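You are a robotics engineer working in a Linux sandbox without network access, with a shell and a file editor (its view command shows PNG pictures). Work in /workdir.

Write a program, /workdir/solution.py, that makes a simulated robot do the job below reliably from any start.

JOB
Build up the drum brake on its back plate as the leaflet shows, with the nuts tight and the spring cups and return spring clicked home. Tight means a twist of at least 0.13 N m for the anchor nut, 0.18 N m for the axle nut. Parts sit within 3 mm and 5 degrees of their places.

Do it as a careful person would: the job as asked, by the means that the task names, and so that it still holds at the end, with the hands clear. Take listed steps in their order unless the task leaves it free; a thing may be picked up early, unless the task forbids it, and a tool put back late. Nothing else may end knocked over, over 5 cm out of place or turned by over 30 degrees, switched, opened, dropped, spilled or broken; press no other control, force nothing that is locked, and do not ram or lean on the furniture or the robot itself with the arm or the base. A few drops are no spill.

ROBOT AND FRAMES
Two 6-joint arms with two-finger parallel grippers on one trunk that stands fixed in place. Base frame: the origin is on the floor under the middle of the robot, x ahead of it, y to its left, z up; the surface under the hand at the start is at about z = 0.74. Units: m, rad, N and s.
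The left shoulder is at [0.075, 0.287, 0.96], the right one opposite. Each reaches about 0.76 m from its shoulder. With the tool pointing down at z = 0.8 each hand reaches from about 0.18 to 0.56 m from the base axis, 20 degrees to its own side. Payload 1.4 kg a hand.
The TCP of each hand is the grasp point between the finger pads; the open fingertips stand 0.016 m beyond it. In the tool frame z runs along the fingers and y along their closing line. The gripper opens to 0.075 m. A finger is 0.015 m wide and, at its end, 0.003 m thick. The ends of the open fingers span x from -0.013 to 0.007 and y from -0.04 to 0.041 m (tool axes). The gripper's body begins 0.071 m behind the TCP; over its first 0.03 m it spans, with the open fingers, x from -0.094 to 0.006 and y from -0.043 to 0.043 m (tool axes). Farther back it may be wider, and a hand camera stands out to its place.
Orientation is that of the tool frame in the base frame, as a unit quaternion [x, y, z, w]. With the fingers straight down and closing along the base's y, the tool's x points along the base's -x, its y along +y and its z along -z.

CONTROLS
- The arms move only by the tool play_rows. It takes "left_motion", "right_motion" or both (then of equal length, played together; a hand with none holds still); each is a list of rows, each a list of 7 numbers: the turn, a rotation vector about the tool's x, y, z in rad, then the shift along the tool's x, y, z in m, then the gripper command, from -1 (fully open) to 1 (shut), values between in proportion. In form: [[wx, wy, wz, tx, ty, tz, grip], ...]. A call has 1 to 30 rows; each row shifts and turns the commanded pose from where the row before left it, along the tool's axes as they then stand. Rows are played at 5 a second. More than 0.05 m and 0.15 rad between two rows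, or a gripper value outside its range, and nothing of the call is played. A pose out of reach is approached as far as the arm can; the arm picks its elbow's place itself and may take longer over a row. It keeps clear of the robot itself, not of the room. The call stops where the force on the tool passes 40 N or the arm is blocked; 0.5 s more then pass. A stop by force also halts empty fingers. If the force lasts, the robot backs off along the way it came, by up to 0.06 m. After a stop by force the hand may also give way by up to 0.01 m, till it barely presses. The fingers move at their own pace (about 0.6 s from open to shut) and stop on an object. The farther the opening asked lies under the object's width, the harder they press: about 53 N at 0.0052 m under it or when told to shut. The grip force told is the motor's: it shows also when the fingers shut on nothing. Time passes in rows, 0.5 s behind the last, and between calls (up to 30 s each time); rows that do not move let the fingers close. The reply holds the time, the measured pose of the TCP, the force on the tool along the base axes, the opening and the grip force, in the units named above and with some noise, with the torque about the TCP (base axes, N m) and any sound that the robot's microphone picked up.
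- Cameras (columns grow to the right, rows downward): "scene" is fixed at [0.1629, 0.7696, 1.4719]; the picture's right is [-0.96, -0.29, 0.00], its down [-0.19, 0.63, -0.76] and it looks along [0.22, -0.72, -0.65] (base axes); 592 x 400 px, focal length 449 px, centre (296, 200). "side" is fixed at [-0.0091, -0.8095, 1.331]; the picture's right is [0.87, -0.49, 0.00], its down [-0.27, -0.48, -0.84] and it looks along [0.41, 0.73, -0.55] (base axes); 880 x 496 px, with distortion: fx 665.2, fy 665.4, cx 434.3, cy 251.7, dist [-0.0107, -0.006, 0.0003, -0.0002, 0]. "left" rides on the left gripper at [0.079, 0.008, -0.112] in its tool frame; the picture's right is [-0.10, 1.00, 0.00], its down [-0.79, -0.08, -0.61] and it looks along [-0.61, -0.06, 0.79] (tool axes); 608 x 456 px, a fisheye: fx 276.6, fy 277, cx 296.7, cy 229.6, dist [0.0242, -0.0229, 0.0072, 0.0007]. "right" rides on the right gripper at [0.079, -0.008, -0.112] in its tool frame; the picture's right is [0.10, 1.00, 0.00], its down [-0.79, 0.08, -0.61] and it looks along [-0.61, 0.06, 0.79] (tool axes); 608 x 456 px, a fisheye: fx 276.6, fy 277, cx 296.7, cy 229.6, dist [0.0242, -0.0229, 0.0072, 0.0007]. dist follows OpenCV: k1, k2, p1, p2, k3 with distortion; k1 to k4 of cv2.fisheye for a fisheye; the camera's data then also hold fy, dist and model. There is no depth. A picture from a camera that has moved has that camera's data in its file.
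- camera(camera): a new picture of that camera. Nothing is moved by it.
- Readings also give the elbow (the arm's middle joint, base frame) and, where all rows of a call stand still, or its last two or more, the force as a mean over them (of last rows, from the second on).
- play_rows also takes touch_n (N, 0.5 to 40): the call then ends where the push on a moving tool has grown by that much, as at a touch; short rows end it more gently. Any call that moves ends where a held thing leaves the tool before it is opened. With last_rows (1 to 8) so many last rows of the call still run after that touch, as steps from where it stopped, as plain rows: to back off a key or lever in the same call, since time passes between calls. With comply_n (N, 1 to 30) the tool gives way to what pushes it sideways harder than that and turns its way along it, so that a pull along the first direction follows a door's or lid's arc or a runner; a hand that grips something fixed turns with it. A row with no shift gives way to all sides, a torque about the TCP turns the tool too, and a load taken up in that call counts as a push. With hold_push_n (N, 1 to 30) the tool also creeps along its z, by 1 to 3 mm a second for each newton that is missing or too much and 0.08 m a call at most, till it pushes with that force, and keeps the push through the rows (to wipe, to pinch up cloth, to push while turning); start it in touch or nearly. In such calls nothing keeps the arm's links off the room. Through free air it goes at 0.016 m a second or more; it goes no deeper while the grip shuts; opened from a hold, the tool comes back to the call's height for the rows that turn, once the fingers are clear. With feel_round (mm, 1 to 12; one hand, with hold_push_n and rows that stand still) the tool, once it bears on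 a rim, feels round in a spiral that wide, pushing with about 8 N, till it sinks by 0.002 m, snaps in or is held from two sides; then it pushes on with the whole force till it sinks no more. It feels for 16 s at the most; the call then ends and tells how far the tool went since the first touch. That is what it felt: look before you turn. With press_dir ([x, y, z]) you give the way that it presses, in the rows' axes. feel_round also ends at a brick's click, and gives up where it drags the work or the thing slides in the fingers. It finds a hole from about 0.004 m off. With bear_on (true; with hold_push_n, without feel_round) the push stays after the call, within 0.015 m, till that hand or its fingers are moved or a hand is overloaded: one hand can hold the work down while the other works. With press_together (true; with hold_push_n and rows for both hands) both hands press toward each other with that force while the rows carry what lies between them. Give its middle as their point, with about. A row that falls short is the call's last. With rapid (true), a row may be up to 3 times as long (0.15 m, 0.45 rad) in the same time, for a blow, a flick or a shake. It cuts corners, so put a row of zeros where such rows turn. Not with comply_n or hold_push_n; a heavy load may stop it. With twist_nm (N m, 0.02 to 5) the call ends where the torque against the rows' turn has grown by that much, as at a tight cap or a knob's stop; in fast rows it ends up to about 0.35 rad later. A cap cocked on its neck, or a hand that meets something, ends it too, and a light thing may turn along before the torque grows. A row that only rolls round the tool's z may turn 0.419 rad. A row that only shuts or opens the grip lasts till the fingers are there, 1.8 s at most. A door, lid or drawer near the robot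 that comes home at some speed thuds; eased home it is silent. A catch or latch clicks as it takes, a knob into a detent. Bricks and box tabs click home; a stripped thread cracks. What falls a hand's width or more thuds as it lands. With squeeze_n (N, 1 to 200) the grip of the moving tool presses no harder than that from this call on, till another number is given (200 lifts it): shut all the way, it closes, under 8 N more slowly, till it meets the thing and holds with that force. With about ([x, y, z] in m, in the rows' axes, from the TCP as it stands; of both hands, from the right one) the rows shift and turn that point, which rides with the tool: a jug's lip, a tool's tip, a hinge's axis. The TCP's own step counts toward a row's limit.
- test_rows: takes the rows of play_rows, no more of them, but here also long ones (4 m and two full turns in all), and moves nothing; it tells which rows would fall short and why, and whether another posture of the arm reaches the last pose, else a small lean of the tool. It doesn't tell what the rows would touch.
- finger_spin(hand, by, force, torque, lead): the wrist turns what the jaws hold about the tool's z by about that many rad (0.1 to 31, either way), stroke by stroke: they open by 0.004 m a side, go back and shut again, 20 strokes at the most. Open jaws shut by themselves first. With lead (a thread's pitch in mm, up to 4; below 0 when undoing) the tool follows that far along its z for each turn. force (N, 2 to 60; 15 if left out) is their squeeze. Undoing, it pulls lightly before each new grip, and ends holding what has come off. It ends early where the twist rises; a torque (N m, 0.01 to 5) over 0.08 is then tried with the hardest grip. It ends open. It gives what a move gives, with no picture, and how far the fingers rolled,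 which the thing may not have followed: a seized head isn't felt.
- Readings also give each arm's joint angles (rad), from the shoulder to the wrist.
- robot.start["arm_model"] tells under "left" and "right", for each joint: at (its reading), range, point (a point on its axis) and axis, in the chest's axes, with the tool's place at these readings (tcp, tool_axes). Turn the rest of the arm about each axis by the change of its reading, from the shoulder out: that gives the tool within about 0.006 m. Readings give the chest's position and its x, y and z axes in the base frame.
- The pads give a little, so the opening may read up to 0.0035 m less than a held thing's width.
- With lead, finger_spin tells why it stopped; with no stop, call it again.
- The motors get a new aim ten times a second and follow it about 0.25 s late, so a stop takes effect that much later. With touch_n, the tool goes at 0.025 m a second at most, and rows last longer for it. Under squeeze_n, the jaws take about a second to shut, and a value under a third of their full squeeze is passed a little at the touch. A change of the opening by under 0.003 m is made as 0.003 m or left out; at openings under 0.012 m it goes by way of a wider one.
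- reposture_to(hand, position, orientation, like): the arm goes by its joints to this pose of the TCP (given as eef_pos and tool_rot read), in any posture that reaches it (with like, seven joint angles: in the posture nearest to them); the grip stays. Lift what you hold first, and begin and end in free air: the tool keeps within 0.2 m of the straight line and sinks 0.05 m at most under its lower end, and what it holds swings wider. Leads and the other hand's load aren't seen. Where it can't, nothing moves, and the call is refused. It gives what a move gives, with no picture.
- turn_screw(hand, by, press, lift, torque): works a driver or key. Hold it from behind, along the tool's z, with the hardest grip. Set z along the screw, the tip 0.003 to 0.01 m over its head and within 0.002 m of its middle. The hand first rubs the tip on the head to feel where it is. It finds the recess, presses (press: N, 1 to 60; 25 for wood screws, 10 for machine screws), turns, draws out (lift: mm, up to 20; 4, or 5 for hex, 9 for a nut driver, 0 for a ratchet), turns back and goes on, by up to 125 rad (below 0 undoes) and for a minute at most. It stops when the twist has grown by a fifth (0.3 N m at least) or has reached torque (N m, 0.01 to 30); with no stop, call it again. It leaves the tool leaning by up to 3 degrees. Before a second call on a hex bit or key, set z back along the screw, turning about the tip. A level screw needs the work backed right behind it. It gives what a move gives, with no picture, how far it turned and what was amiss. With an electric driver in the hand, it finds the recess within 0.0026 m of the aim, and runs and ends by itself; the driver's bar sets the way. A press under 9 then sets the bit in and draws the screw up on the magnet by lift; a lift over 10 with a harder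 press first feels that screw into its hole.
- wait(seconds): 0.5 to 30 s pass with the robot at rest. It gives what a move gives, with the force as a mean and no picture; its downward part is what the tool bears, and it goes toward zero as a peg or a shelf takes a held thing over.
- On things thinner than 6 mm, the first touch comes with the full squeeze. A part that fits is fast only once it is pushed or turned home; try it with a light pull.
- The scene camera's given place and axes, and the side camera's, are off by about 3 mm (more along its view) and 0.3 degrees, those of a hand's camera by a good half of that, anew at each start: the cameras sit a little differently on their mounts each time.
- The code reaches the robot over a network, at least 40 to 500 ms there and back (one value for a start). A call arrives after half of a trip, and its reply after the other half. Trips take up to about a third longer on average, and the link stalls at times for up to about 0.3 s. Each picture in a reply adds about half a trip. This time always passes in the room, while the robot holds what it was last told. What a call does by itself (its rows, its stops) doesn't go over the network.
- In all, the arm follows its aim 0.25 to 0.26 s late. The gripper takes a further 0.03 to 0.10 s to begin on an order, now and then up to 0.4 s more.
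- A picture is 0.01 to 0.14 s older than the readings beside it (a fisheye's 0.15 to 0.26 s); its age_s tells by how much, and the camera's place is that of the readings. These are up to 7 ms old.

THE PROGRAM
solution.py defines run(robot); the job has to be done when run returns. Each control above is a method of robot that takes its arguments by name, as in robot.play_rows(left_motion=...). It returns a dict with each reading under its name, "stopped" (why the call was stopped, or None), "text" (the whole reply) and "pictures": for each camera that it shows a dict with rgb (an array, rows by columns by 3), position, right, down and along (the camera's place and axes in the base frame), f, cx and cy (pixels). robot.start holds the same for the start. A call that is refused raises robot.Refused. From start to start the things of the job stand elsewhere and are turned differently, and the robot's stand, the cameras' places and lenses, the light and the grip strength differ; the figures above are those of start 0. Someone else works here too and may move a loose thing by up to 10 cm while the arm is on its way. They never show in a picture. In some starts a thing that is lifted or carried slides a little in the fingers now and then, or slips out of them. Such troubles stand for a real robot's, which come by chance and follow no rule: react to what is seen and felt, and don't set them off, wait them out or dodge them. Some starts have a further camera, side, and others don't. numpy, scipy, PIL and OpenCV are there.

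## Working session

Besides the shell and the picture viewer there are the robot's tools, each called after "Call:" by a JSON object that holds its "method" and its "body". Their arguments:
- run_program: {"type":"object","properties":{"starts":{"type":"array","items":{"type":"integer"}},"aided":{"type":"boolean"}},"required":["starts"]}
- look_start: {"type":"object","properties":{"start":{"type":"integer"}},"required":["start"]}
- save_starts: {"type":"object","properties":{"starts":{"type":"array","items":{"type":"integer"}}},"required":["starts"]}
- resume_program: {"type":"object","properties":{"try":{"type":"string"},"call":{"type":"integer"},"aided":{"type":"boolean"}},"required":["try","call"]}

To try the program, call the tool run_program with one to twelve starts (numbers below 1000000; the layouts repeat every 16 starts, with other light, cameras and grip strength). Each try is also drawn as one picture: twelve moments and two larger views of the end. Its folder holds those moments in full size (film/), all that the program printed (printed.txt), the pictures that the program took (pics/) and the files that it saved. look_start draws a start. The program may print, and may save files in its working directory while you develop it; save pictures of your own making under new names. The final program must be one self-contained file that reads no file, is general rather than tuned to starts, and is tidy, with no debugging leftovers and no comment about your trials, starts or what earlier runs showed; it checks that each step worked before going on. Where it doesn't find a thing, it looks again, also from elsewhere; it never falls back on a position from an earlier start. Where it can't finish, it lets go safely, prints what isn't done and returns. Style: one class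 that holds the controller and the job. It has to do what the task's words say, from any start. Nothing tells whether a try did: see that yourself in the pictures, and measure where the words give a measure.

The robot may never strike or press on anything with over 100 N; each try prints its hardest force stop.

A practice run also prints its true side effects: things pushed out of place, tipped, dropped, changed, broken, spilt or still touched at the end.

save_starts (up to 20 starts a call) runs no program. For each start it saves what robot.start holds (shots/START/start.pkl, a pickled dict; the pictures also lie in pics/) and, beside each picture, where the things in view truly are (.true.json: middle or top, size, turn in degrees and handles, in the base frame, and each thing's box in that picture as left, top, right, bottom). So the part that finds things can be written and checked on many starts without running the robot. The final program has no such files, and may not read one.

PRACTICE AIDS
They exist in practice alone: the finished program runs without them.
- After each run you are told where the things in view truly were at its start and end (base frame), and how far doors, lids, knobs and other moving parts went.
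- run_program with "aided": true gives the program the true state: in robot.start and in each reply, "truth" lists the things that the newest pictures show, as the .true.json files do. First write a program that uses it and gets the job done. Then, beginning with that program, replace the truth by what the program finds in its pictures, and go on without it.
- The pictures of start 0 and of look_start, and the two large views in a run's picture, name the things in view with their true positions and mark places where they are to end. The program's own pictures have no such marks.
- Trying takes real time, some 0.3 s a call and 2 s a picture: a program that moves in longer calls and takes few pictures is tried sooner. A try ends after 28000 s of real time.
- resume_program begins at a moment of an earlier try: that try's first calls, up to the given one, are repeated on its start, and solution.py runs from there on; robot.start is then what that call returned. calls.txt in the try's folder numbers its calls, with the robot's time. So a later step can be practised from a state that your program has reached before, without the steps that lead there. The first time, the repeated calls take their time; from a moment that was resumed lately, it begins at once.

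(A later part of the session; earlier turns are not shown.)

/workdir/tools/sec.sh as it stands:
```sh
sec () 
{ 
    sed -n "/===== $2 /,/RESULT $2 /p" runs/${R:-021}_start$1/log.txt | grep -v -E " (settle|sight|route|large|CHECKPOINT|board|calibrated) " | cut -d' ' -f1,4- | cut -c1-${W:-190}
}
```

```bash
cd /workdir; cat src/80_handle.py
```

```text
    # ------------------------------------------------------------------ taking and leaving parts

    def line(self, hand, pose, step=4 * MM):
        """Rows of true joint angles along a straight way from where the tool is to a pose."""
        start = self.tool_pose(hand)
        turn = self.twist(self.inverse(start) @ pose)[3:]
        count = int(max(np.linalg.norm((pose - start)[:3, 3]) / step, np.linalg.norm(turn) / 0.06)) + 1
        shares = np.linspace(0, 1, count + 1)[1:, None]
        return self.solve(hand, self.frames(start[:3, 3] + shares * (pose - start)[:3, 3],
                                            start[:3, :3] @ Rotation.from_rotvec(shares * turn).as_matrix()))

    def rise(self, hand, height):
        """Lifts the hand straight up, at first slowly."""
        rows = self.spaced(hand, self.raised(hand, self.tool_pose(hand), height), 0.08)
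        self.glide((hand, np.vstack([rows[:4], rows[4::3], rows[-1:]])))

    def shut(self, hand, width, squeeze=200):
        """Closes the fingers gently on something of that width; tells whether they hold it."""
        if hand.opening > width + 8 * MM:
            self.set_opening(hand, width + 4 * MM)
        self.set_opening(hand, 0, squeeze_n=squeeze)
        self.note("shut", hand.name, width / MM, hand.width / MM, self.reply[hand.name + "_finger_force"])  #dev
        return -4 * MM < hand.width - width < 2 * MM

    def resight(self, part, view):
        """Corrects a loose part's pose by a picture from just above; tells whether it still lies there."""
        fit = self.home_in(part, view, 0.01, 1.3 * MM, 0.005, self.obstacles(part))
        self.note("resight", part.kind, fit.score, (fit.pose - part.pose)[:3, 3] / MM)  #dev
        self.last_fit = fit  #dev
        there = fit.score > 0.15 and np.linalg.norm(self.middle(fit) - self.middle(part)) < 0.012
        part.pose = fit.pose if there else part.pose
        return there

    def hover(self, pick):
        """Brings the open fingers over a pick."""
        self.spent.append(pick.pose)
        self.park(self.other(pick.hand))
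        self.open_to(pick.hand, pick.opening)
        self.travel(pick.hand, self.lifted(pick.pose, 0.026, pick.back))

    def take(self, part, pick):
        """Looks at a part once more, grips it and lifts it; tells whether the hand has it."""
        hand, part.seen = pick.hand, False
        again = any(np.linalg.norm((pose - pick.pose)[:3, 3]) < 0.015 for pose in self.spent)
        self.tag = "take " + part.kind  #dev
        self.hover(pick)
        view = self.look(hand)
        if not self.resight(part, view) and not again and self.clearest([view], part, 1):
            return False
        pose = part.pose @ self.inverse(pick.grip)
        self.settle(hand, pose, 2 * MM, self.led(hand, self.line(hand, pose)))
        if self.shut(hand, pick.width):
            self.loose = [other for other in self.loose if other is not part]
            hand.held, hand.hold, hand.grip = part, hand.width, pick.grip.copy()
            hand.grip[[0, 2], 3] = (self.inverse(self.tool_pose(hand)) @ part.pose)[[0, 2], 3]
            hand.grasp, hand.planned = hand.grip, pick.grip
        else:
            self.set_opening(hand, pick.opening)
        if pick.back:
            self.glide((hand, self.line(hand, self.lifted(pose, 0.026, pick.back))))
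        self.rise(hand, 0.04)
        return self.holding(hand)

    def holding(self, hand):
        """Whether the hand still has its part; one that is gone is listed where it may have fallen."""
        if hand.held and hand.width < hand.hold - 3.5 * MM:
            self.note("LOST", hand.held.kind, hand.width / MM)  #dev
            self.list_loose(self.grounded(self.body(hand.held.kind, self.tool_pose(hand) @ hand.grip)))
            hand.held = None
        return hand.held is not None

    def list_loose(self, part):
        part.seen, part.odds = False, {part.kind: 1.0}
        self.loose.append(part)

    def sight_held(self, hand, view):
        """Fits the held part's place in the fingers to a view; it may have slid or swung between the pads."""
        tool, others = view.pose @ self.inverse(hand.mount), self.obstacles()[:1]
        if hand.held.kind == "return spring":
            return self.sight_held_spring(hand, view, tool)
        pivot, fits = tool @ self.frame(PAD), []
        spread = np.array([2 * MM, 0.5 * MM, 2 * MM, 0.7 * DEG, 1.5 * DEG, 0.7 * DEG])
        for swing in (None, 0, -7, 7, -15, 15):
            body = self.body(hand.held.kind, pivot @ self.frame(turn=Y * (swing or 0) * DEG) @ self.frame(-PAD) @ hand.grasp)
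            if swing is not None:
                self.snap(body, view, 0.008, tool[:3, [0, 2]].T * [[0.8], [1]])
            found = self.fit([body], [view], pivot, spread, (4, 3, 2, 1.2, 0.8), others)
            fits.append((found.score - (0 if swing is None else 0.05 + 0.003 * abs(swing)), found, self.inverse(tool) @ body.pose))
        merit, found, start = max(fits, key=lambda entry: entry[0])
        self.note("held", hand.held.kind, np.array([f[0] for f in fits]), np.r_[found.state[:3] / MM, found.state[3:] / DEG])  #dev
        if merit > 0.15:
            hand.grasp, hand.grip = start, self.inverse(tool) @ found.move @ tool @ start

    def sight_held_spring(self, hand, view, tool):
        body = self.body(hand.held.kind, tool @ hand.grasp)
        pivot, spread = self.frame(self.carry(tool, PAD), body.pose[:3, :3]), (0.7 * MM, 2 * MM, 1.5 * MM, 0.025, 0.06, 0.02)
        match = self.align(self.close_up_of(view, body, 0.01, ()), body, spread, pivot, (6, 4, 3, 2, 1.5, 1.2))
        self.note("held spring", match, self.twist(self.inverse(tool @ hand.grasp) @ body.pose) * [1e3, 1e3, 1e3, 57, 57, 57])  #dev
        if match > 0.78:
            hand.grip = self.inverse(tool) @ body.pose

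    def locate(self, hand):
        """Takes a picture and makes the arm's model agree with the plate in it; follows the plate if it has slid."""
        view = self.look(hand)
        held = [self.body(hand.held.kind, self.tool_pose(hand) @ hand.grip)] if hand.held else []
        sighting = self.sight_plate(view, 6, held) or self.sight_plate(view, 40, held, least=0.25)
        if sighting:
            self.repose(view)
            x, y, _, _, _, yaw = self.twist(self.inverse(self.plate.pose) @ view.pose @ self.inverse(sighting.camera))
            self.note("located", sighting.score, np.array([x / MM, y / MM, yaw / DEG]))  #dev
            if np.hypot(x, y) > 12 * MM or abs(yaw) > 3 * DEG:
                self.note("PLATE MOVED")  #dev
                move = self.plate.pose @ self.frame((x, y, 0), UP * yaw) @ self.inverse(self.plate.pose)
                for body in (self.plate, self.site, *self.mounted):
                    body.pose = move @ body.pose
            view.pose = self.plate.pose @ sighting.camera
            hand.local = hand.local + self.solve(hand, view.pose @ self.inverse(hand.mount)) - self.true_joints(hand)
        return view

    def let_go(self, hand):
        """Opens the fingers as wide as there is room for, and draws the hand up."""
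        joints, others = self.true_joints(hand)[None], self.obstacles()
        rooms = {}
        for spare in np.array([16, 12, 8, 5]) * MM:
            room, fingers = self.gaps(hand, joints + self.solve(hand, self.frame(UP * 2 * MM) @ self.tool_pose(hand)) - joints[0],
                                      hand.width + spare, others, limit=0.003, alone=True)
            rooms[spare] = room[0, fingers].min() + 0.1 * spare
        self.set_opening(hand, hand.width + max(rooms, key=rooms.get))
        hand.held = None
        self.rise(hand, 0.045)

    def set_down(self, hand, pose):
        """Stands the held part on what is under a pose and lists it as loose again."""
        kind = hand.held.kind
        place = Record(kind=kind, pose=pose, foot=self.shapes[kind].centre)
        self.tag = "set down " + kind  #dev
        self.travel(hand, self.over(hand, place, UP * 0.015))
        if self.holding(hand):
            self.sight_held(hand, self.look(hand))
            self.settle(hand, self.over(hand, place, UP * 5 * MM))
            self.work(hand, [self.pushing(hand, place, UP * z * MM, push=-UP * (z < 0)) for z in (4, 3, 2, 1, 0, -1, -1.5, -1.5, -1.5)])
            self.relax(hand)
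        if self.holding(hand):
            self.let_go(hand)
            part = self.body(kind, pose)
            self.list_loose(self.settled(part, self.resting(kind, pose[:3, :3])[0]))

    def put_aside(self, hand):
        """Sets down what the hand holds: where there is room, or else where it was taken."""
        part = hand.held
        pick = Record(hand=hand, pose=self.frame(turn=DOWN), grip=hand.grip, width=hand.width, strain=0)
        self.set_down(hand, next((seat for _, seat, _ in self.set_downs(part, [pick], self.site)), part.pose))

    # ------------------------------------------------------------------ fitting parts by feel

    def over(self, hand, place, shift, turn=(0, 0, 0)):
        """The tool's pose with the held part shifted from its place, and turned about its foot."""
        foot = self.carry(place.pose, place.foot)
        return self.frame(foot + shift, turn) @ self.frame(-foot) @ place.pose @ self.inverse(hand.grip)

    def offset(self, hand, place):
        """How far the held part's foot is from its place."""
        return self.carry(self.tool_pose(hand) @ hand.grip, place.foot) - self.carry(place.pose, place.foot)

    def pushing(self, hand, place, shift, turn=(0, 0, 0), push=(0, 0, 0)):
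        """The command at which the part, shifted and turned from its place, pushes with a force at its foot."""
        joints = self.aim_for(hand, self.solve(hand, self.over(hand, place, shift, turn)))
        return joints + self.strain_for(hand, joints, self.carry(hand.grip, place.foot), np.asarray(push, float))

    def work(self, hand, rows, dither=1.15, **options):
        """Plays commands in touch with the work, with a dither that keeps the joints from sticking."""
        return self.play((hand, self.shaken(np.array(rows), dither, dither)), **options)

    def relax(self, hand):
        """Takes the push off the hand, where it is."""
        self.play((hand, np.linspace(hand.command, hand.joints, 4)[1:]))

    def line_up(self, hand, place):
        """Brings the held part just over its place, by sight; tells whether it has got there."""
        stops = self.stops
        self.travel(hand, self.forward(hand, self.raised(hand, self.over(hand, place, UP * (place.levels[0] + 0.012)), 0.01)[-1]))
        for last in (False, True):
            if self.holding(hand) and self.stops < stops + 2:
                self.sight_held(hand, self.locate(hand))
                self.note("offset", (self.offset(hand, place) - UP * place.levels[0]) / MM)  #dev
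                if not last:
                    self.settle(hand, self.over(hand, place, UP * (place.levels[0] + 6 * MM)))
        return self.holding(hand) and self.stops < stops + 2

    def sweeps(self, hand, place, level):
        """The ways in which there is room and reach to sweep the leaning part onto its place, the best first."""
        if not place.lean:
            return []
        ahead = self.over(hand, place, UP * level)[:3, 0] * [-1, -1, 0] * np.sign(place.lean)
        ahead /= np.linalg.norm(ahead)
        ways = place.ways or [ahead, -ahead, np.cross(UP, ahead), np.cross(ahead, UP)]
        poses = [self.over(hand, place, UP * level - way * 4 * MM, np.cross(way, UP) * place.lean) for way in ways]
        strains = self.strain(hand, np.array(poses), hand.width, self.obstacles()) + 0.15 * np.arange(len(ways))
        return [ways[index] for index in np.argsort(strains)[:np.isfinite(strains).sum()]]

    def peck(self, hand, place, mouth):
        """Sets the part straight down on a pin's top or a hole's mouth, whose chamfer may lead it in."""
        self.settle(hand, self.over(hand, place, mouth + UP * 4 * MM), 1.6 * MM)
        self.work(hand, [self.pushing(hand, place, mouth + UP * z * MM) for z in range(3, -5, -1)]
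                  + [self.pushing(hand, place, mouth - UP * 4 * MM, push=-UP * force) for force in (1, 2, 3, 3, 3, 3, 3, 3)], 1.3)
        self.note("pecked", (self.offset(hand, place) - mouth) / MM)  #dev

    def thread(self, hand, place, mouth, way):
        """Leans the part, sweeps it along a way over a pin's top or a hole's mouth until it catches, and rights it."""
        turn, start = np.cross(way, UP) * place.lean, mouth - way * 4 * MM
        self.settle(hand, self.over(hand, place, start + UP * 5 * MM, turn), 3 * MM)
        self.work(hand, [self.pushing(hand, place, start + UP * z * MM, turn) for z in (4, 3, 2, 1, 0, -1, -2, -2)]
                  + [self.pushing(hand, place, start - UP * 2 * MM, turn, -UP * 3)] * 4, 1.3)
        self.note("touched", (self.offset(hand, place) - mouth) / MM, way)  #dev
        shares = np.minimum(np.linspace(0, 1.3, 14), 1)
        self.work(hand, [self.pushing(hand, place, start + (mouth - start) * share - UP * 3 * MM, turn, way * 3 * share - UP * 4)
                         for share in shares]
                  + [self.pushing(hand, place, mouth - UP * (3 + 3 * share) * MM, turn * (1 - share), way * (3 - 3 * share ** 3) - UP * 4)
                     for share in shares], 1.1)
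        self.note("swept", (self.offset(hand, place) - mouth) / MM)  #dev

    def lower(self, hand, place, height):
        """Lets the part down along its pin to a height over its place."""
        here = self.offset(hand, place)
        heights = np.r_[np.arange(here[2], height, -2.5 * MM)[1:], np.full(5, height)]
        self.work(hand, [self.pushing(hand, place, np.r_[here[:2], z], push=-UP * 2) for z in heights], 1.3)
        self.note("lowered", self.offset(hand, place) / MM, height / MM)  #dev

    def wiggle(self, hand, place, push):
        """Pushes the part to all four sides; gives the middle of where it went and how far apart that was."""
        here, ends = self.offset(hand, place), []
        ahead = self.tool_pose(hand)[:3, 1] * [1, 1, 0]
        for way in (np.cross(ahead, UP), np.cross(UP, ahead), ahead, -ahead):
            self.work(hand, [self.pushing(hand, place, here, push=way * 2.5 * share - UP * push) for share in (0.3, 0.7, 1, 1, 1, 1)], 1.0)
            ends.append(self.offset(hand, place))
        centre, apart = np.mean(ends, axis=0), max(np.linalg.norm((ends[0] - ends[1])[:2]), np.linalg.norm((ends[2] - ends[3])[:2]))
        self.work(hand, [self.pushing(hand, place, centre, push=-UP * push)] * 4)
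        self.note("wiggled", centre / MM, apart / MM, *(np.array(ends) - centre) / MM)  #dev
        return centre, apart

    def stir(self, hand, place, height, push=4):
        """Presses the part down while it is moved round and twisted a little, so that it drops into its seat."""
        here = np.r_[self.offset(hand, place)[:2], height]
        steps = np.arange(56)
        size = np.minimum(np.minimum(steps + 1, steps[::-1]) / 8, 1)
        self.work(hand, [self.pushing(hand, place, here, UP * 3.5 * DEG * share * np.sin(step * 0.27),
                                      np.array([np.cos(step * 0.65), np.sin(step * 0.65), 0]) * 2.5 * share - UP * push)
                         for step, share in zip(steps, size)], 1.0)
        self.note("stirred", self.offset(hand, place) / MM)  #dev

    def draw_up(self, hand, place, height):
        """Draws the part back up along its pin."""
        here = self.offset(hand, place)
        self.work(hand, [self.pushing(hand, place, np.r_[here[:2], z]) for z in np.r_[np.arange(here[2], height, 2.5 * MM), height]], 1.3)

    def caught(self, hand, place, level, floor):
        """Lets the part down from a level and feels whether a pin guides it; a clip is then pressed home."""
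        if place.kind in CLIPS:
            here = self.offset(hand, place)
            return self.snapped or here[2] < level - MM and np.linalg.norm(here[:2]) < 6 * MM and self.click_home(hand, place)
        probe = max(floor, level - 12 * MM)
        self.lower(hand, place, probe)
        here = self.offset(hand, place)
        highest = level - 4.5 * MM if place.kind == "roller" else np.inf
        if not self.holding(hand) or here[2] > min(max(probe + 3.5 * MM, (probe + level) / 2), highest) or np.linalg.norm(here[:2]) > 11 * MM:
            return False
        centre, apart = self.wiggle(hand, place, 1.5)
        place.pin = np.r_[centre[:2], floor]
        return apart < 8 * MM + place.play and np.linalg.norm(centre[:2]) < 9 * MM

    def centre(self, hand, place):
        """Holds a part that is loose on its pin in the middle of its play, just clear of its seat."""
        for _ in range(8):
            self.settle(hand, self.over(hand, place, place.pin + UP * MM), np.inf)
            self.note("centred", (self.offset(hand, place) - place.pin) / MM)  #dev
            if np.linalg.norm((self.offset(hand, place) - place.pin)[:2]) < 1.1 * MM:
                break

    def engage(self, hand, place, level, floor):
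        """Gets the part onto a pin or step that it meets at a level, and down to a floor; tells whether it is on."""
        ways, stops = self.sweeps(hand, place, level), self.stops
        for attempt, (ahead, aside, leaning) in enumerate(TRIES):
            across = self.tool_pose(hand)[:3, 1] * [1, 1, 0]
            slip = (np.cross(across, UP) * ahead + across * aside) * (level == place.levels[0])
            if leaning and ways:
                self.thread(hand, place, UP * level + slip * 4 * MM, ways[attempt % len(ways)])
            else:
                self.peck(hand, place, UP * level + slip * 2.2 * MM)
            if self.holding(hand) and self.caught(hand, place, level, floor):
                if floor < level - 12 * MM:
                    self.lower(hand, place, floor)
                return self.holding(hand)
            if self.holding(hand):
                self.draw_up(hand, place, level + 8 * MM)
            if not self.holding(hand) or self.stops > stops + 3:
                return False
            self.sight_held(hand, self.locate(hand))
        return False

    def put_on(self, hand, place):
        """Puts the held part onto its place, short of letting go; tells whether it is on."""
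        self.tag = "mount " + place.kind  #dev
        self.snapped = False
        self.sight_held(hand, self.look(hand))
        mounts = (self.best_mount(hand, grip, hand.width, place, self.obstacles()) for grip in (hand.grip, hand.grasp, hand.planned))
        _, seat, drop = next((mount for mount in mounts if mount[1] is not None), (0, None, 0))
        if seat is None:
            return False
        if seat[2, 2] < 0:
            flip = self.likenesses(place.kind)[len(self.likenesses(place.kind)) // 2]
            seat, hand.grip, hand.grasp = seat @ flip, hand.grip @ flip, hand.grasp @ flip
        place.pose = seat
        self.spent.append(seat @ self.inverse(hand.grip))
        floors = [level + 6 * MM for level in place.levels[1:]] + [drop]
        return self.line_up(hand, place) and all(self.engage(hand, place, *stage) for stage in zip(place.levels, floors))
```

```bash
cd /workdir; . tools/sec.sh; R=026 W=170 sec 110 18; echo; cat src/85_fasten.py
```

```text
1351 ===== 18 axle nut
1355 inspected axle nut [0.6214 -0.2361 0.7546] 37.8 0.355 axle nut/39:0.35 axle nut/72:0.22 axle nut/90:0.14
1355 plan axle nut None False
1447 RESULT 18 axle nut False 156


    # ------------------------------------------------------------------ nuts and clips

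    def spanner(self, nut, headings, tilt, rise=0.0):
        """The tool poses that pinch a nut near its top."""
        turns = self.tool_turn(np.asarray(headings), tilt)
        return self.frames(nut.pose[:3, 3] + UP * (nut.shape.high[2] - 2.5 * MM + rise) - turns @ PAD, turns)

    def swings(self, place):
        """The hands, tilts and ranges of heading, whole flats wide, with which a nut can be turned: unlike ones, the easiest first."""
        nut, bodies, options = self.body(place.kind, place.pose), self.obstacles(), []
        opening = PINCHES[place.kind][0][2] * MM + SPANNER_PLAY
        levels = ((-3 * MM, [self.plate]), (6 * MM, bodies), (place.levels[0] + 0.012, bodies))
        for hand in self.hands:
            headings = np.arctan2(*(place.pose[:3, 3] - hand.shoulder)[1::-1]) + np.arange(-120, 121, 5) * DEG
            for tilt in TILTS[TILTS > -10 * DEG]:
                strains = np.max([self.strain(hand, self.spanner(nut, headings, tilt, rise), opening, near) for rise, near in levels], axis=0)
                for flats in (1, 2, 3):
                    worst = np.lib.stride_tricks.sliding_window_view(strains, 12 * flats + 1).max(1)
                    options += [Record(hand=hand, tilt=tilt, end=end, span=flats * 60 * DEG, opening=opening, cost=cost + 1.5 / flats)
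                                for end, cost in zip(headings, worst) if np.isfinite(cost)]
        while options:
            best = min(options, key=lambda option: option.cost)
            yield best
            options = [option for option in options if option.hand is not best.hand or abs(option.tilt - best.tilt) > 12 * DEG
                       or abs(option.end + option.span / 2 - best.end - best.span / 2) > 28 * DEG]

    def sight_nut(self, hand, nut):
        """Finds how a nut's flats stand."""
        view, fits = self.locate(hand), []
        for turn in (0, 20, -20):
            fit = self.body(nut.kind, nut.pose @ self.frame(turn=UP * turn * DEG))
            self.refine(fit, [view], 0.4 * MM, 2 * MM, 0, 0.1, (2, 1.2, 0.8), self.obstacles())
            fits.append((fit.score - 0.03 * bool(turn), fit))
        merit, fit = max(fits, key=lambda entry: entry[0])
        self.note("nut", np.array([f[0] for f in fits]), (fit.pose - nut.pose)[:3, 3] / MM, nut.left / MM, (self.heading(fit.pose) - self.heading(nut.pose)) / DEG)  #dev
        self.tr(self.middle(nut))  #dev
        if merit > 0.15:
            nut.pose = self.frame(nut.pose[:3, 3], UP * self.heading(fit.pose))

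    def swing_back(self, swing, nut):
        """Takes the open fingers round over a nut to the far end of their swing, and down beside its flats."""
        hand, top = swing.hand, swing.end + swing.span + 8 * DEG
        now, start = swing.end + self.swing_left(swing), top - (top - self.heading(nut.pose) + np.pi / 2) % (60 * DEG)
        headings = np.r_[now, np.linspace(now, start, int(abs(start - now) / (7 * DEG)) + 2), start]
        poses = [*self.spanner(nut, headings, swing.tilt, 6 * MM), *(self.spanner(nut, start, swing.tilt, rise) for rise in (3 * MM, 0))]
        self.settle(hand, poses[-1], 3 * MM, self.led(hand, self.solve(hand, np.array(poses))))

    def swing_left(self, swing):
        """How far the hand can still turn before its swing ends."""
        return (self.heading(self.tool_pose(swing.hand)) - swing.end + np.pi / 2) % (2 * np.pi) - np.pi / 2

    def stroke(self, swing, nut, pace):
        """Turns a lightly gripped nut on, by a pace per row, until the swing ends or the twist rises; tells if it rose."""
        hand, left = swing.hand, self.swing_left(swing)
        headings = swing.end + np.r_[np.linspace(left, 0, int(abs(left) / pace) + 2)[1:], 0]
        joints = self.solve(hand, self.spanner(nut, headings, swing.tilt))
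        rows = self.led(hand, joints) + [self.strain_for(hand, row, PAD, -UP * 2) for row in joints]
        ran = self.play((hand, rows), twist_nm=0.15, squeeze_n=SPANNER_SQUEEZE)
        self.note("stroke", pace / DEG, left / DEG, self.swing_left(swing) / DEG, hand.width / MM, (self.carry(self.tool_pose(hand), PAD) - nut.pose[:3, 3]) / MM, np.array(self.reply[hand.name + "_wrist_torque"]), np.array(self.reply[hand.name + "_contact_force"]))  #dev
        return not ran or self.swing_left(swing) > 2.5 * DEG

    def turn_on(self, swing, nut, place):
        """Grips a nut and turns it through one swing, slowly near its seat; tells whether it has stopped turning."""
        hand, left, firm = swing.hand, self.swing_left(swing), False
        far, flats = nut.left - THREAD_PITCH * left / (2 * np.pi) > 0.4 * MM, swing.opening - SPANNER_PLAY
        self.set_opening(hand, 0, squeeze_n=SPANNER_SQUEEZE)
        self.note("spanner", hand.width / MM, (self.carry(self.tool_pose(hand), PAD) - nut.pose[:3, 3]) / MM)  #dev
        nut.misses = 0 if flats - 4 * MM < hand.width < 1.16 * flats + 1.5 * MM else nut.misses + 1
        for _ in range(0 if nut.misses else 5):
            if not self.stroke(swing, nut, (7 if far else 2.5) * DEG):
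                break
            firm = self.stands_firm(hand, place.kind)
            if firm or self.swing_left(swing) < 10 * DEG:
                break
        if not nut.misses:
            nut.left -= THREAD_PITCH * (left - self.swing_left(swing)) / (2 * np.pi)
            nut.pose = self.frame(place.pose[:3, 3] + UP * max(nut.left, 0), UP * (self.heading(self.tool_pose(hand)) + np.pi / 2))
        self.relax(hand)
        self.set_opening(hand, swing.opening, squeeze_n=200)
        return firm

    def stands_firm(self, hand, kind):
        """Twists a gripped nut with its proof torque, a few times over; tells whether it has stopped giving way."""
        torque = PROOF_TORQUE[kind]
        for _ in range(4):
            before, joints = self.tool_pose(hand), hand.joints
            self.work(hand, [joints + self.strain_for(hand, joints, PAD, -UP, -torque * share) for share in (0.4, 0.7, 1, 1, 1, 1, 1, 1)],
                      1.0, squeeze_n=200)
            turned = -self.twist(self.tool_pose(hand) @ self.inverse(before))[5]
            self.note("proof", turned / DEG, hand.width / MM, np.array(self.reply[hand.name + "_wrist_torque"]))  #dev
            if turned < 0.4 * DEG:
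                return hand.width > PINCHES[kind][0][2] * MM - 3 * MM
        return False

    def run_down(self, swing, nut, place):
        """Turns a nut on, swing by swing, until it stops turning; tells whether it has."""
        hand, firm = swing.hand, False
        self.note("swing", hand.name, swing.tilt / DEG, swing.end / DEG, swing.span / DEG, swing.cost)  #dev
        self.park(self.other(hand))
        self.open_to(hand, swing.opening)
        for count in range(int(24 * np.pi / swing.span)):
            if count == 0 or nut.misses:
                self.travel(hand, self.spanner(nut, swing.end + swing.span, swing.tilt, 0.014))
            if count % round(2 * np.pi / swing.span) == 0 or nut.misses:
                self.sight_nut(hand, nut)
            self.swing_back(swing, nut)
            firm = self.turn_on(swing, nut, place)
            if firm or nut.misses and nut.misses % 2 == 0:
                break
        self.note("ran down", firm, nut.left / MM)  #dev
        self.rise(hand, 0.045)
        return firm

    def screw(self, nut, place):
        """Runs a nut that sits on its pin down the thread; tells whether it is tight.

        Where it stops turning before the thread's length is run down, or the fingers miss it, it is tried again from other sides."""
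        nut.left, nut.misses, firm = THREAD_LENGTH, 0, False
        nut.pose = self.frame(place.pose[:3, 3] + UP * nut.left, UP * self.heading(nut.pose))
        for count, swing in enumerate(islice(self.swings(place), 6)):
            firm = self.run_down(swing, nut, place)
            if firm and nut.left < (0.15 + 0.15 * count) * THREAD_PITCH or nut.misses > 3 and nut.left > THREAD_LENGTH / 2:
                break
        return firm and nut.left < THREAD_PITCH

    def click_home(self, hand, place):
        """Presses the held clip down, each time harder, until it is heard to snap, and eases off; tells whether it has snapped."""
        def press(spot, forces):
            self.work(hand, [self.pushing(hand, place, spot, push=-UP * force) for force in forces], 0.8)
            self.note("press", max(forces), self.offset(hand, place) / MM, self.snapped)  #dev

        here = self.offset(hand, place) * [1, 1, 0]
        press(here, (4, 5, 6, 7, 7, 7))
        for force in CLICK_FORCES:
            if not self.snapped and self.holding(hand) and self.offset(hand, place)[2] < place.levels[0] - 2.5 * MM:
                press(here, np.r_[np.linspace(7, force, 9)[1:], np.full(6, force), np.linspace(force, 5, 6)[1:], 5, 5])
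        if self.holding(hand):
            press(self.offset(hand, place), (3, 2, 2, 2))
        return self.snapped
```

```bash
cd /workdir; . tools/sec.sh; R=026 W=150 sec 108 5 | grep -v -E "^[0-9]+ (stock|resight|located)" | head -150
```

```text
274 ===== 5 camshaft
279 inspected camshaft [0.5148 0.2186 0.779] 1.48e-06 0.567 camshaft/0:0.57 camshaft/0:0.56 camshaft/3:0.53
279 plan camshaft ('left', 0.14, 40) False
286 shut left 18.6 18.4 59.4
287 stopped stopped in row 8 (left hand): the held thing left the tool; the commanded pose is now the measured one
287 LOST camshaft 0
291 inspected camshaft [0.5149 0.2192 0.7787] 8.54e-07 0.568 camshaft/0:0.57 camshaft/0:0.56 camshaft/2:0.52
291 plan camshaft ('left', 0.46, 50) False
297 shut left 40.8 39.6 59.9
299 held camshaft [0.42 0.37 0.35 0.34 0.13 0.06] [-0.86 0.01 0.34 -0.49 -0.87 0.65]
305 held camshaft [0.32 0.27 0.22 0.18 0.14 0.11] [-0.33 0.07 -0.26 -0.49 -0.55 0.67]
305 offset [-2.98 6.53 26.72]
310 held camshaft [0.33 0.28 0.18 0.14 0.12 0.08] [-0.99 0.04 0.29 -0.25 -0.88 0.33]
310 offset [-2.91 -1.37 11.64]
314 touched [-0.13 -4.06 1.37] [0.0815 0.9967 0]
315 swept [10.09 4.92 1.75]
316 lowered [14.65 4.25 20.74] 12
318 held camshaft [0.18 0.14 0.13 0.10 0.08 0.06] [-0.60 -0.16 -1.77 0.08 1.64 -0.10]
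323 touched [-1.28 7.36 -11.91] [-0.9967 0.0815 0]
324 swept [12.35 9.38 -9.19]
325 lowered [20.77 11.75 15.86] 12
327 held camshaft [0.27 0.23 0.18 0.15 0.07 0.04] [-0.35 0.01 -2.11 0.09 2.89 -0.11]
328 stopped stopped in row 9 (left hand): the force on the tool passed its limit at 40 N (the readings are from after the stop); the commanded pose is
329 pecked [-2.61 -0.45 -5.40]
329 LOST camshaft 18.4
329 PUT False
332 check camshaft [-0.0616 -0.038 -0.0606 -0.0512 -0.0863 -0.0315 0.0131 0.0103] [-0.76 -0.21 21.93] [-0.0652 -0.0066 -0.4591]
336 check camshaft [-0.044 -0.0192 -0.0692 -0.0655 -0.0726 -0.0571 -0.0536 -0.0149] [-0.98 -0.09 22.23] [0.0156 0.0668 0.3159]
336   TRUE flanged cam bush [-0.86 -0.32 -12.82] 0 43
336   TRUE brake camshaft [1.14 -9.32 17.18] 25 -16
336 NOT SEATED
345 inspected roller [0.5722 -0.2491 0.7598] 1.21e-06 0.767 roller/0:0.76 roller/90:0.24 roller/90:0.23
349 inspected anchor nut [0.4776 -0.3765 0.7572] 1.21e-06 0.716 anchor nut/0:0.70 cup/180:0.40 cup/180:0.40
354 inspected anchor nut [0.4971 0.0569 0.7454] 0 0.414 anchor nut/0:0.41 cup/180:0.30 cup/180:0.30
363 inspected cup [0.518 -0.3373 0.7578] 1.21e-06 0.517 cup/0:0.52 cup/180:0.39 cup/180:0.39
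409 spring [-0.34 -5.70 -10.95 -13.82 -12.80 -13.29 -16.48 -12.24 -6.43 -1.95 1.73 0.90 -2.36 -0.28 2.72]
413 inspected roller [0.564 -0.3452 0.7594] 0 0.801 roller/0:0.80 roller/90:0.24 roller/90:0.22
422 inspected cup [0.2652 0.2573 0.7451] 0 0.654 cup/0:0.65 cup/180:0.50 cup/180:0.49
427 inspected washer [0.3361 -0.2951 0.7648] 0 0.694 washer/0:0.69 cup/90:-0.03 cup/90:-0.03
477 spring [-1.03 -8.33 -14.85 -28.36 -28.91 -22.09 -10.66 -4.95 1.10 -2.15 -16.21 -25.43 -16.76 -3.46 2.33]
481 inspected roller [0.564 -0.3457 0.7597] 1.71e-06 0.788 roller/0:0.78 roller/90:0.23 roller/90:0.22
485 inspected cup [0.5182 -0.3376 0.7575] 0 0.546 cup/0:0.54 cup/180:0.43 cup/180:0.43
495 inspected cup [0.2652 0.257 0.7453] 1.21e-06 0.642 cup/0:0.64 cup/180:0.52 cup/180:0.51
500 inspected anchor nut [0.4778 -0.3763 0.7574] 0 0.72 anchor nut/0:0.71 cup/180:0.40 cup/180:0.39
505 inspected anchor nut [0.4975 0.0577 0.7456] 1.21e-06 0.432 anchor nut/0:0.43 cup/180:0.34 cup/180:0.34
514 inspected washer [0.3366 -0.2954 0.7649] 0 0.695 washer/0:0.69 cup/90:0.00 cup/90:-0.01
514 RESULT 5 camshaft False 726
```

```bash
cd /workdir; . tools/sec.sh; R=026 W=200 sec 108 5 | sed -n 1,60p | grep -E "stock|TRUE|located|resight|stopped"; ls runs/026_start108/pics | awk -F_ '$1>=296 && $1<=345' | tr '\n' ' '; cat src/30_arm.py
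```

```text
283 resight camshaft 0.47 [1.31 2.30 -0.45]
287 stopped stopped in row 8 (left hand): the held thing left the tool; the commanded pose is now the measured one
293 resight camshaft 0.259 [-2.36 2.09 -0.88]
305 located 0.279 [-0.9166 -0.6044 -0.1574]
310 located 0.295 [1.72 -0.91 -0.04]
318 located 0.195 [5.98 -1.65 -0.22]
327 located 0.294 [-0.24 -1.36 -0.47]
328 stopped stopped in row 9 (left hand): the force on the tool passed its limit at 40 N (the readings are from after the stop); the commanded pose is now the measured one
332 located 0.23 [0.3051 -0.9226 -0.1516]
334 located 0.299 [-0.4607 -0.4565 -0.2819]
336 located 0.296 [0.2905 0.659 0.0441]
336   TRUE flanged cam bush [-0.86 -0.32 -12.82] 0 43
336   TRUE brake camshaft [1.14 -9.32 17.18] 25 -16
341 stock anchor nut [0.5638 -0.0753 0.7996] 90 {'roller': -0.03, 'cup': 0.09, 'anchor nut': 0.09}
341 stock camshaft [0.6064 0.0072 0.7501] 86 {'camshaft': 0.08}
409 stock hub [0.3399 -0.4391 0.7796] 0.0512 {'hub': 0.77}
409 stock link [0.3728 0.1419 0.7635] 1.33 {'link': 0.73}
409 stock return spring [0.3427 0.3761 0.7478] 25.3 {'return spring': 0.53}
409 stock steady spring [0.4812 0.1246 0.7604] 0 {'steady spring': 0.53}
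409 stock roller [0.565 -0.3467 0.7601] 1.71e-06 {'cup': 0.3, 'roller': 0.77, 'anchor nut': 0.27}
409 stock steady spring [0.4733 -0.2814 0.7601] 1.21e-06 {'steady spring': 0.55}
409 stock cup [0.2649 0.2564 0.7464] 0 {'cup': 0.57, 'anchor nut': 0.31, 'roller': 0.36}
409 stock roller [0.5825 0.0724 0.751] 90 {'cup': 0.23, 'anchor nut': 0.18, 'roller': 0.32}
409 stock washer [0.3372 -0.2965 0.7672] 1.21e-06 {'camshaft': -0.02, 'cup': -0.02, 'roller': -0.02, 'anchor nut': 0.01, 'washer': 0.66}
409 stock axle nut [0.3576 -0.2414 0.7594] 1.21e-06 {'axle nut': 0.59}
409 stock anchor nut [0.4818 0.037 0.8022] 90 {'washer': -0.44, 'camshaft': -0.24, 'roller': -0.05, 'cup': 0.09, 'anchor nut': 0.1}
409 stock camshaft [0.4171 0.0249 0.8152] 0 {'roller': -0.29, 'camshaft': 0.09, 'cup': -0.2, 'washer': 0.02, 'anchor nut': 0.04}
409 stock cup [0.374 -0.1527 0.8017] 90 {'camshaft': -0.05, 'anchor nut': -0.14, 'roller': -0.05, 'cup': 0.08}
299_right.json 299_right.png 301_right.json 301_right.png 318_right.json 318_right.png 321_left.json 321_left.png 323_left.json 323_left.png 328_left.json 328_left.png 334_left.json 334_left.png 336_left.json 336_left.png 338_left.json 338_left.png 345_left.json 345_left.png     # ------------------------------------------------------------------ the arms

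    @staticmethod
    def spin(axis, angles):
        """Rotation matrices about one coordinate axis."""
        i, j = (axis + 1) % 3, (axis + 2) % 3
        turn = np.zeros(np.shape(angles) + (3, 3))
        turn[..., axis, axis] = 1
        turn[..., i, i] = turn[..., j, j] = np.cos(angles)
        turn[..., j, i] = np.sin(angles)
        turn[..., i, j] = -np.sin(angles)
        return turn

    @staticmethod
    def frames(positions, turns):
        poses = np.zeros(np.broadcast_shapes(np.shape(positions)[:-1], turns.shape[:-2]) + (4, 4))
        poses[..., :3, :3], poses[..., :3, 3], poses[..., 3, 3] = turns, positions, 1
        return poses

    def tool_turn(self, heading, tilt):
        """The tool's axes with the fingers leaning from straight down toward a heading, and closing level."""
        return self.spin(2, heading) @ self.spin(1, -np.asarray(tilt)) @ DOWN

    @staticmethod
    def heading(pose):
        return np.arctan2(-pose[..., 0, 1], pose[..., 1, 1])

    @staticmethod
    def tilt(pose):
        return np.arctan2(-pose[..., 2, 0], -pose[..., 2, 2])

    def linkage(self, hand, joints):
        """The tool's pose, the elbow and the two wrist points for joint angles."""
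        q = np.moveaxis(joints, -1, 0)
        yaw = hand.base[:3, :3] @ self.spin(2, hand.side * q[0])
        forearm = yaw @ self.spin(1, q[1] + q[2] - np.pi / 2)
        wrist = yaw @ self.spin(1, q[1] + q[2] + q[3] - np.pi)
        elbow = hand.base[:3, 3] + yaw @ [0.02, 0, 0] + yaw @ self.spin(1, q[1]) @ [0, 0, 0.264]
        pitch_point = elbow + forearm @ [0.245, 0, 0.06]
        roll_point = pitch_point + wrist @ [0, 0, -0.074]
        turn = wrist @ self.spin(0, hand.side * (np.pi / 2 - q[4])) @ self.spin(2, -hand.side * q[5]) @ DOWN
        return self.frames(roll_point + turn @ WRIST_TO_TCP, turn), elbow, pitch_point, roll_point

    def forward(self, hand, joints):
        return self.linkage(hand, joints)[0]

    def solve(self, hand, poses):
        """Joint angles for tool poses; a pose out of reach gives a stretched arm, which is past a limit."""
        poses = self.inverse(hand.base) @ poses
        wrist = poses[..., :3, 3] - poses[..., :3, :3] @ WRIST_TO_TCP
        yaw = np.arctan2(wrist[..., 1], wrist[..., 0])
        rest = self.spin(2, -yaw) @ poses[..., :3, :3] @ DOWN
        pitch = np.arctan2(rest[..., 0, 2], rest[..., 2, 2])
        lean = -np.arcsin(np.clip(rest[..., 1, 2], -1, 1))
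        roll = np.arctan2(rest[..., 1, 0], rest[..., 1, 1])
        out = np.hypot(wrist[..., 0], wrist[..., 1]) - 0.02 + 0.074 * np.sin(pitch)
        up = wrist[..., 2] + 0.074 * np.cos(pitch)
        upper, fore = 0.264, np.hypot(0.245, 0.06)
        bend = np.arccos(np.clip((out ** 2 + up ** 2 - upper ** 2 - fore ** 2) / (2 * upper * fore), -1, 1))
        lift = np.arctan2(out, up) - np.arctan2(fore * np.sin(bend), upper + fore * np.cos(bend))
        elbow = bend + np.arctan2(0.06, 0.245)
        return np.stack([hand.side * yaw, lift, elbow, pitch - lift - elbow + np.pi, np.pi / 2 - hand.side * lean,
                         -hand.side * roll], -1)

    def strain_for(self, hand, joints, point, force, torque=0.0):
        """How far the joints' commands must lead for a point of the tool to push with a force and twist about the upright."""
        here, moved = self.forward(hand, joints), self.forward(hand, joints + np.eye(6) * 1e-5)
        shifts, turns = (moved - here)[:, :3] @ np.r_[point, 1], moved[:, 1, :3] @ here[0, :3] - here[1, :3] @ here[0, :3]
        return (shifts @ force + turns * torque) / 1e-5 / STIFFNESS

    @staticmethod
    def slack(hand, joints):
        """How far, in rad, joint angles stay inside their limits, both truly and as they are read."""
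        offsets = hand.model[:6]
        return np.minimum(joints - np.maximum(offsets, 0) - JOINT_LOW, JOINT_HIGH + np.minimum(offsets, 0) - joints).min(-1)

    @staticmethod
    def joint_error(model, joints, lag=0.0):
        """True minus read joint angles: offset, a share that grows with the angle, and backlash."""
        return model[:6] + model[6:12] * (joints - JOINT_MIDDLE) + model[12:18] * lag

    def set_model(self, hand, model):
        """Takes over an arm's errors: those of its joints, and a shift and tilt about the posture where it was trued."""
        hand.model, hand.base = model, self.frame(hand.shoulder)
        home, bent = self.forward(hand, JOINT_HOME + [np.zeros(6), model[:6]])[:, :3, 3]
        hand.base = self.frame(home + model[18:21], (*model[21:], 0)) @ self.frame(hand.shoulder - bent)

    def true_joints(self, hand):
        return hand.joints + self.joint_error(hand.model, hand.joints, hand.lag) + hand.local

    def tool_pose(self, hand):
        return self.forward(hand, self.true_joints(hand))

    def aim_for(self, hand, joints):
        """The readings at which the arm truly has these joint angles."""
        return joints - self.joint_error(hand.model, joints - hand.model[:6]) - hand.local

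    def make_hand(self, name):
        mount = self.frame(CAMERA_MOUNT[name][:3], CAMERA_MOUNT[name][3:])
        side = -8 * SIDE[name]
        balls = [(x, y, -77, 14) for x in np.linspace(-81, -8, 5) for y in (-30, -10, 10, 30)]
        balls += [(1, y, z, 4.5) for y in np.linspace(-39, 39, 9) for z in (-68, -86)]
        balls += [(x, y, -68, 4.5) for x in np.linspace(-90, -9, 9) for y in (-39, 39)]
        balls += [(-44, 0, z, 32) for z in (-105, -128, -150, -175)] + [(x, side, -124, 4.5) for x in np.linspace(-10, 70, 11)]
        balls += [(87, side, -122, 14)] + [(87 + x, side + y, z - 122, 6) for x, z in ((11, -2), (2, 11)) for y in (-8, 8)]
        return Record(name=name, side=SIDE[name], shoulder=SHOULDER[name], base=self.frame(SHOULDER[name]),
                      balls=np.array(balls) * MM, given_mount=mount, mount=mount, model=np.zeros(len(ARM_MEAN)),
                      local=np.zeros(6), joints=None, command=None, lag=np.zeros(6),
                      opening=FULL_OPENING, width=FULL_OPENING, held=None, grip=None, grasp=None, planned=None, hold=0.0)

    def take_reply(self, reply, lost=()):
        """Keeps the readings of a reply; the hands in lost no longer know their commanded pose."""
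        self.reply = reply
        self.listen(reply)
        for hand in self.hands:
            position, turn = reply[hand.name + "_eef_pos"], Rotation.from_quat(reply[hand.name + "_tool_rot"]).as_matrix()
            hand.joints = self.solve(hand, hand.base @ self.frame(position - hand.shoulder, turn))
            hand.width = reply[hand.name + "_grip_width"]
            if hand.command is None or any(hand is other for other in lost):
                hand.command = hand.joints
            hand.lag = np.clip((hand.command - hand.joints) / PLAY, -1, 1)

    def listen(self, reply):
        """Notes whether a clip was last heard to snap home or to pop off."""
        for sound in re.findall(r"snap|click|pop", " ".join(re.findall(r"heard:.*", reply["text"]))):
            self.snapped = sound != "pop"
            self.note("HEARD", sound)  #dev

    def play(self, *tracks, **options):
        """Plays (hand, commanded joint angles per row) tracks together; tells whether they ran to their end."""
        tracks = [(hand, self.within_row_limits(hand, path)) for hand, path in tracks]
        count = max(len(path) for _, path in tracks)
        for first in range(0, count, 30):
            motions = {}
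            for hand, path in tracks:
                path = np.array([hand.command] + [path[min(i, len(path) - 1)] for i in range(first, min(first + 30, count))])
                poses = self.forward(hand, path)
                steps = [self.twist(self.inverse(a) @ b) for a, b in zip(poses, poses[1:])]
                grip = 1 - 2 * hand.opening / FULL_OPENING
                motions[hand.name + "_motion"] = [np.r_[step[3:], step[:3], grip].round(7).tolist() for step in steps]
                hand.command = path[-1]
            reply = self.robot.play_rows(**motions, **options)
            self.take_reply(reply, [hand for hand, _ in tracks if reply["stopped"]])
            if "out of reach" in reply["text"]: self.note("REACH", re.findall(r"out of reach.*", reply["text"])[0][40:150])  #dev
            if reply["stopped"]:
                self.note("stopped", reply["stopped"])  #dev
                self.stops += 1
                return False
        return True

    def spaced(self, hand, corners, pace=1.0):
        """Rows along straight joint moves through the corners, at a share of the top pace."""
        dense = np.vstack([corners[:1]] + [np.linspace(a, b, 21)[1:] for a, b in zip(corners, corners[1:])])
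        poses = self.forward(hand, dense)
        shifts = np.linalg.norm(np.diff(poses[:, :3, 3], axis=0), axis=1) / 0.042
        turns = np.linalg.norm(np.diff(poses[:, :3, :3], axis=0), axis=(1, 2)) / np.sqrt(2) / 0.125
        bends = np.abs(np.diff(dense, axis=0)).max(1) / 0.16
        way = np.r_[0, np.cumsum(np.maximum.reduce([shifts, turns, bends]) / pace + 1e-9)]
        marks = np.linspace(0, way[-1], int(np.ceil(way[-1])) + 1)[1:]
        return np.stack([np.interp(marks, way, column) for column in dense.T], 1)

    @staticmethod
    def shaken(rows, first, last):
        """The rows with a dither on top, whose size (in dead bands) goes from first to last, and a plain row to end."""
        beats = np.arange(len(rows)) // 2
        size = np.linspace(first, last, beats[-1] + 1)[beats] * (-1.0) ** beats
        return np.vstack([rows + size[:, None] * DITHER, rows[-1:]])

    def settle(self, hand, pose, tolerance=2.5 * MM, lead=None):
        """Goes to a pose in free air and shakes the friction out of the joints, again if it rests too far off."""
        goal = self.aim_for(hand, self.solve(hand, pose))
        lead = self.spaced(hand, [hand.command, goal], 0.5) if lead is None else lead
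        for size in (1.45, 1.35, 1.35, 1.6):
            if not self.play((hand, np.vstack([lead, self.shaken(np.tile(goal, (14, 1)), size, 0.65)]))):
                return
            hand.command = goal + 0.6 * (hand.joints - goal)
            hand.lag, lead = (hand.command - hand.joints) / PLAY, goal[None]
            miss = self.carry(self.tool_pose(hand), PAD) - self.carry(pose, PAD)
            self.note("settle", hand.name, (hand.joints - goal) / DEG, miss / MM)  #dev
            if np.linalg.norm(miss * [1, 1, 0.7]) < tolerance:
                return

    def set_opening(self, hand, opening, **options):
        hand.opening = float(np.clip(opening, 0, FULL_OPENING))
        self.play((hand, [hand.command]), **options)

    def finger_balls(self, opening):
        """Balls (x, y, z, radius) in the tool frame that fill the fingers."""
        balls = []
        for z in (14.5, 11.5, 8, 4, -1, -7, -14, -23, -34, -46, -57):
            low, high, thick = (np.interp(-z, -FINGER[:, 0], FINGER[:, k]) for k in (1, 2, 3))
            for x in np.linspace(low + thick / 2, min(high, 6) - thick / 2, int((high - low) / (thick * 0.7 + 1)) + 1):
                balls += [(x, side * (opening / MM + thick) / 2, z, thick / 2) for side in (1, -1)]
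        return np.array(balls) * MM

    def look(self, hand):
        """A picture from a hand's camera, with the pose that the arm's model gives it and the gripper masked out."""
        reply = self.robot.camera(camera=hand.name)
        self.listen(reply)
        view = self.make_view(reply["pictures"][hand.name])
        view.hand, view.joints, view.lag, view.width = hand, hand.joints, hand.lag, hand.width
        view.pose = self.tool_pose(hand) @ hand.mount
        view.lit = view.free.copy()
        self.mask_gripper(view)
        self.keep(view)  #dev
        return view

    def mask_gripper(self, view):
        back = self.inverse(view.hand.mount)
        corners = np.array([[(x, y, z) for x in (low, high) for y in (-0.5, thick)] for z, low, high, thick in FINGER]) * MM
        pieces = [(corners[k:k + 2].reshape(-1, 3) + [0, view.width / 2, 0]) * [1, side, 1]
                  for k in range(len(FINGER) - 1) for side in (1, -1)]
        grid = np.meshgrid(np.linspace(-0.095, 0.012, 5), np.linspace(-0.05, 0.05, 7), (-0.06, -0.2))
        mask = np.zeros_like(view.lit)
        for piece in (*pieces, np.stack(grid, -1).reshape(-1, 3)):
            pixels = self.lens_project(view.lens, self.carry(back, piece))
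            cv2.fillPoly(mask, [cv2.convexHull(np.round(pixels).astype(np.int32))], 1)
        view.free, view.fields = view.lit & (1 - cv2.dilate(mask, np.ones((5, 5)))), None
```

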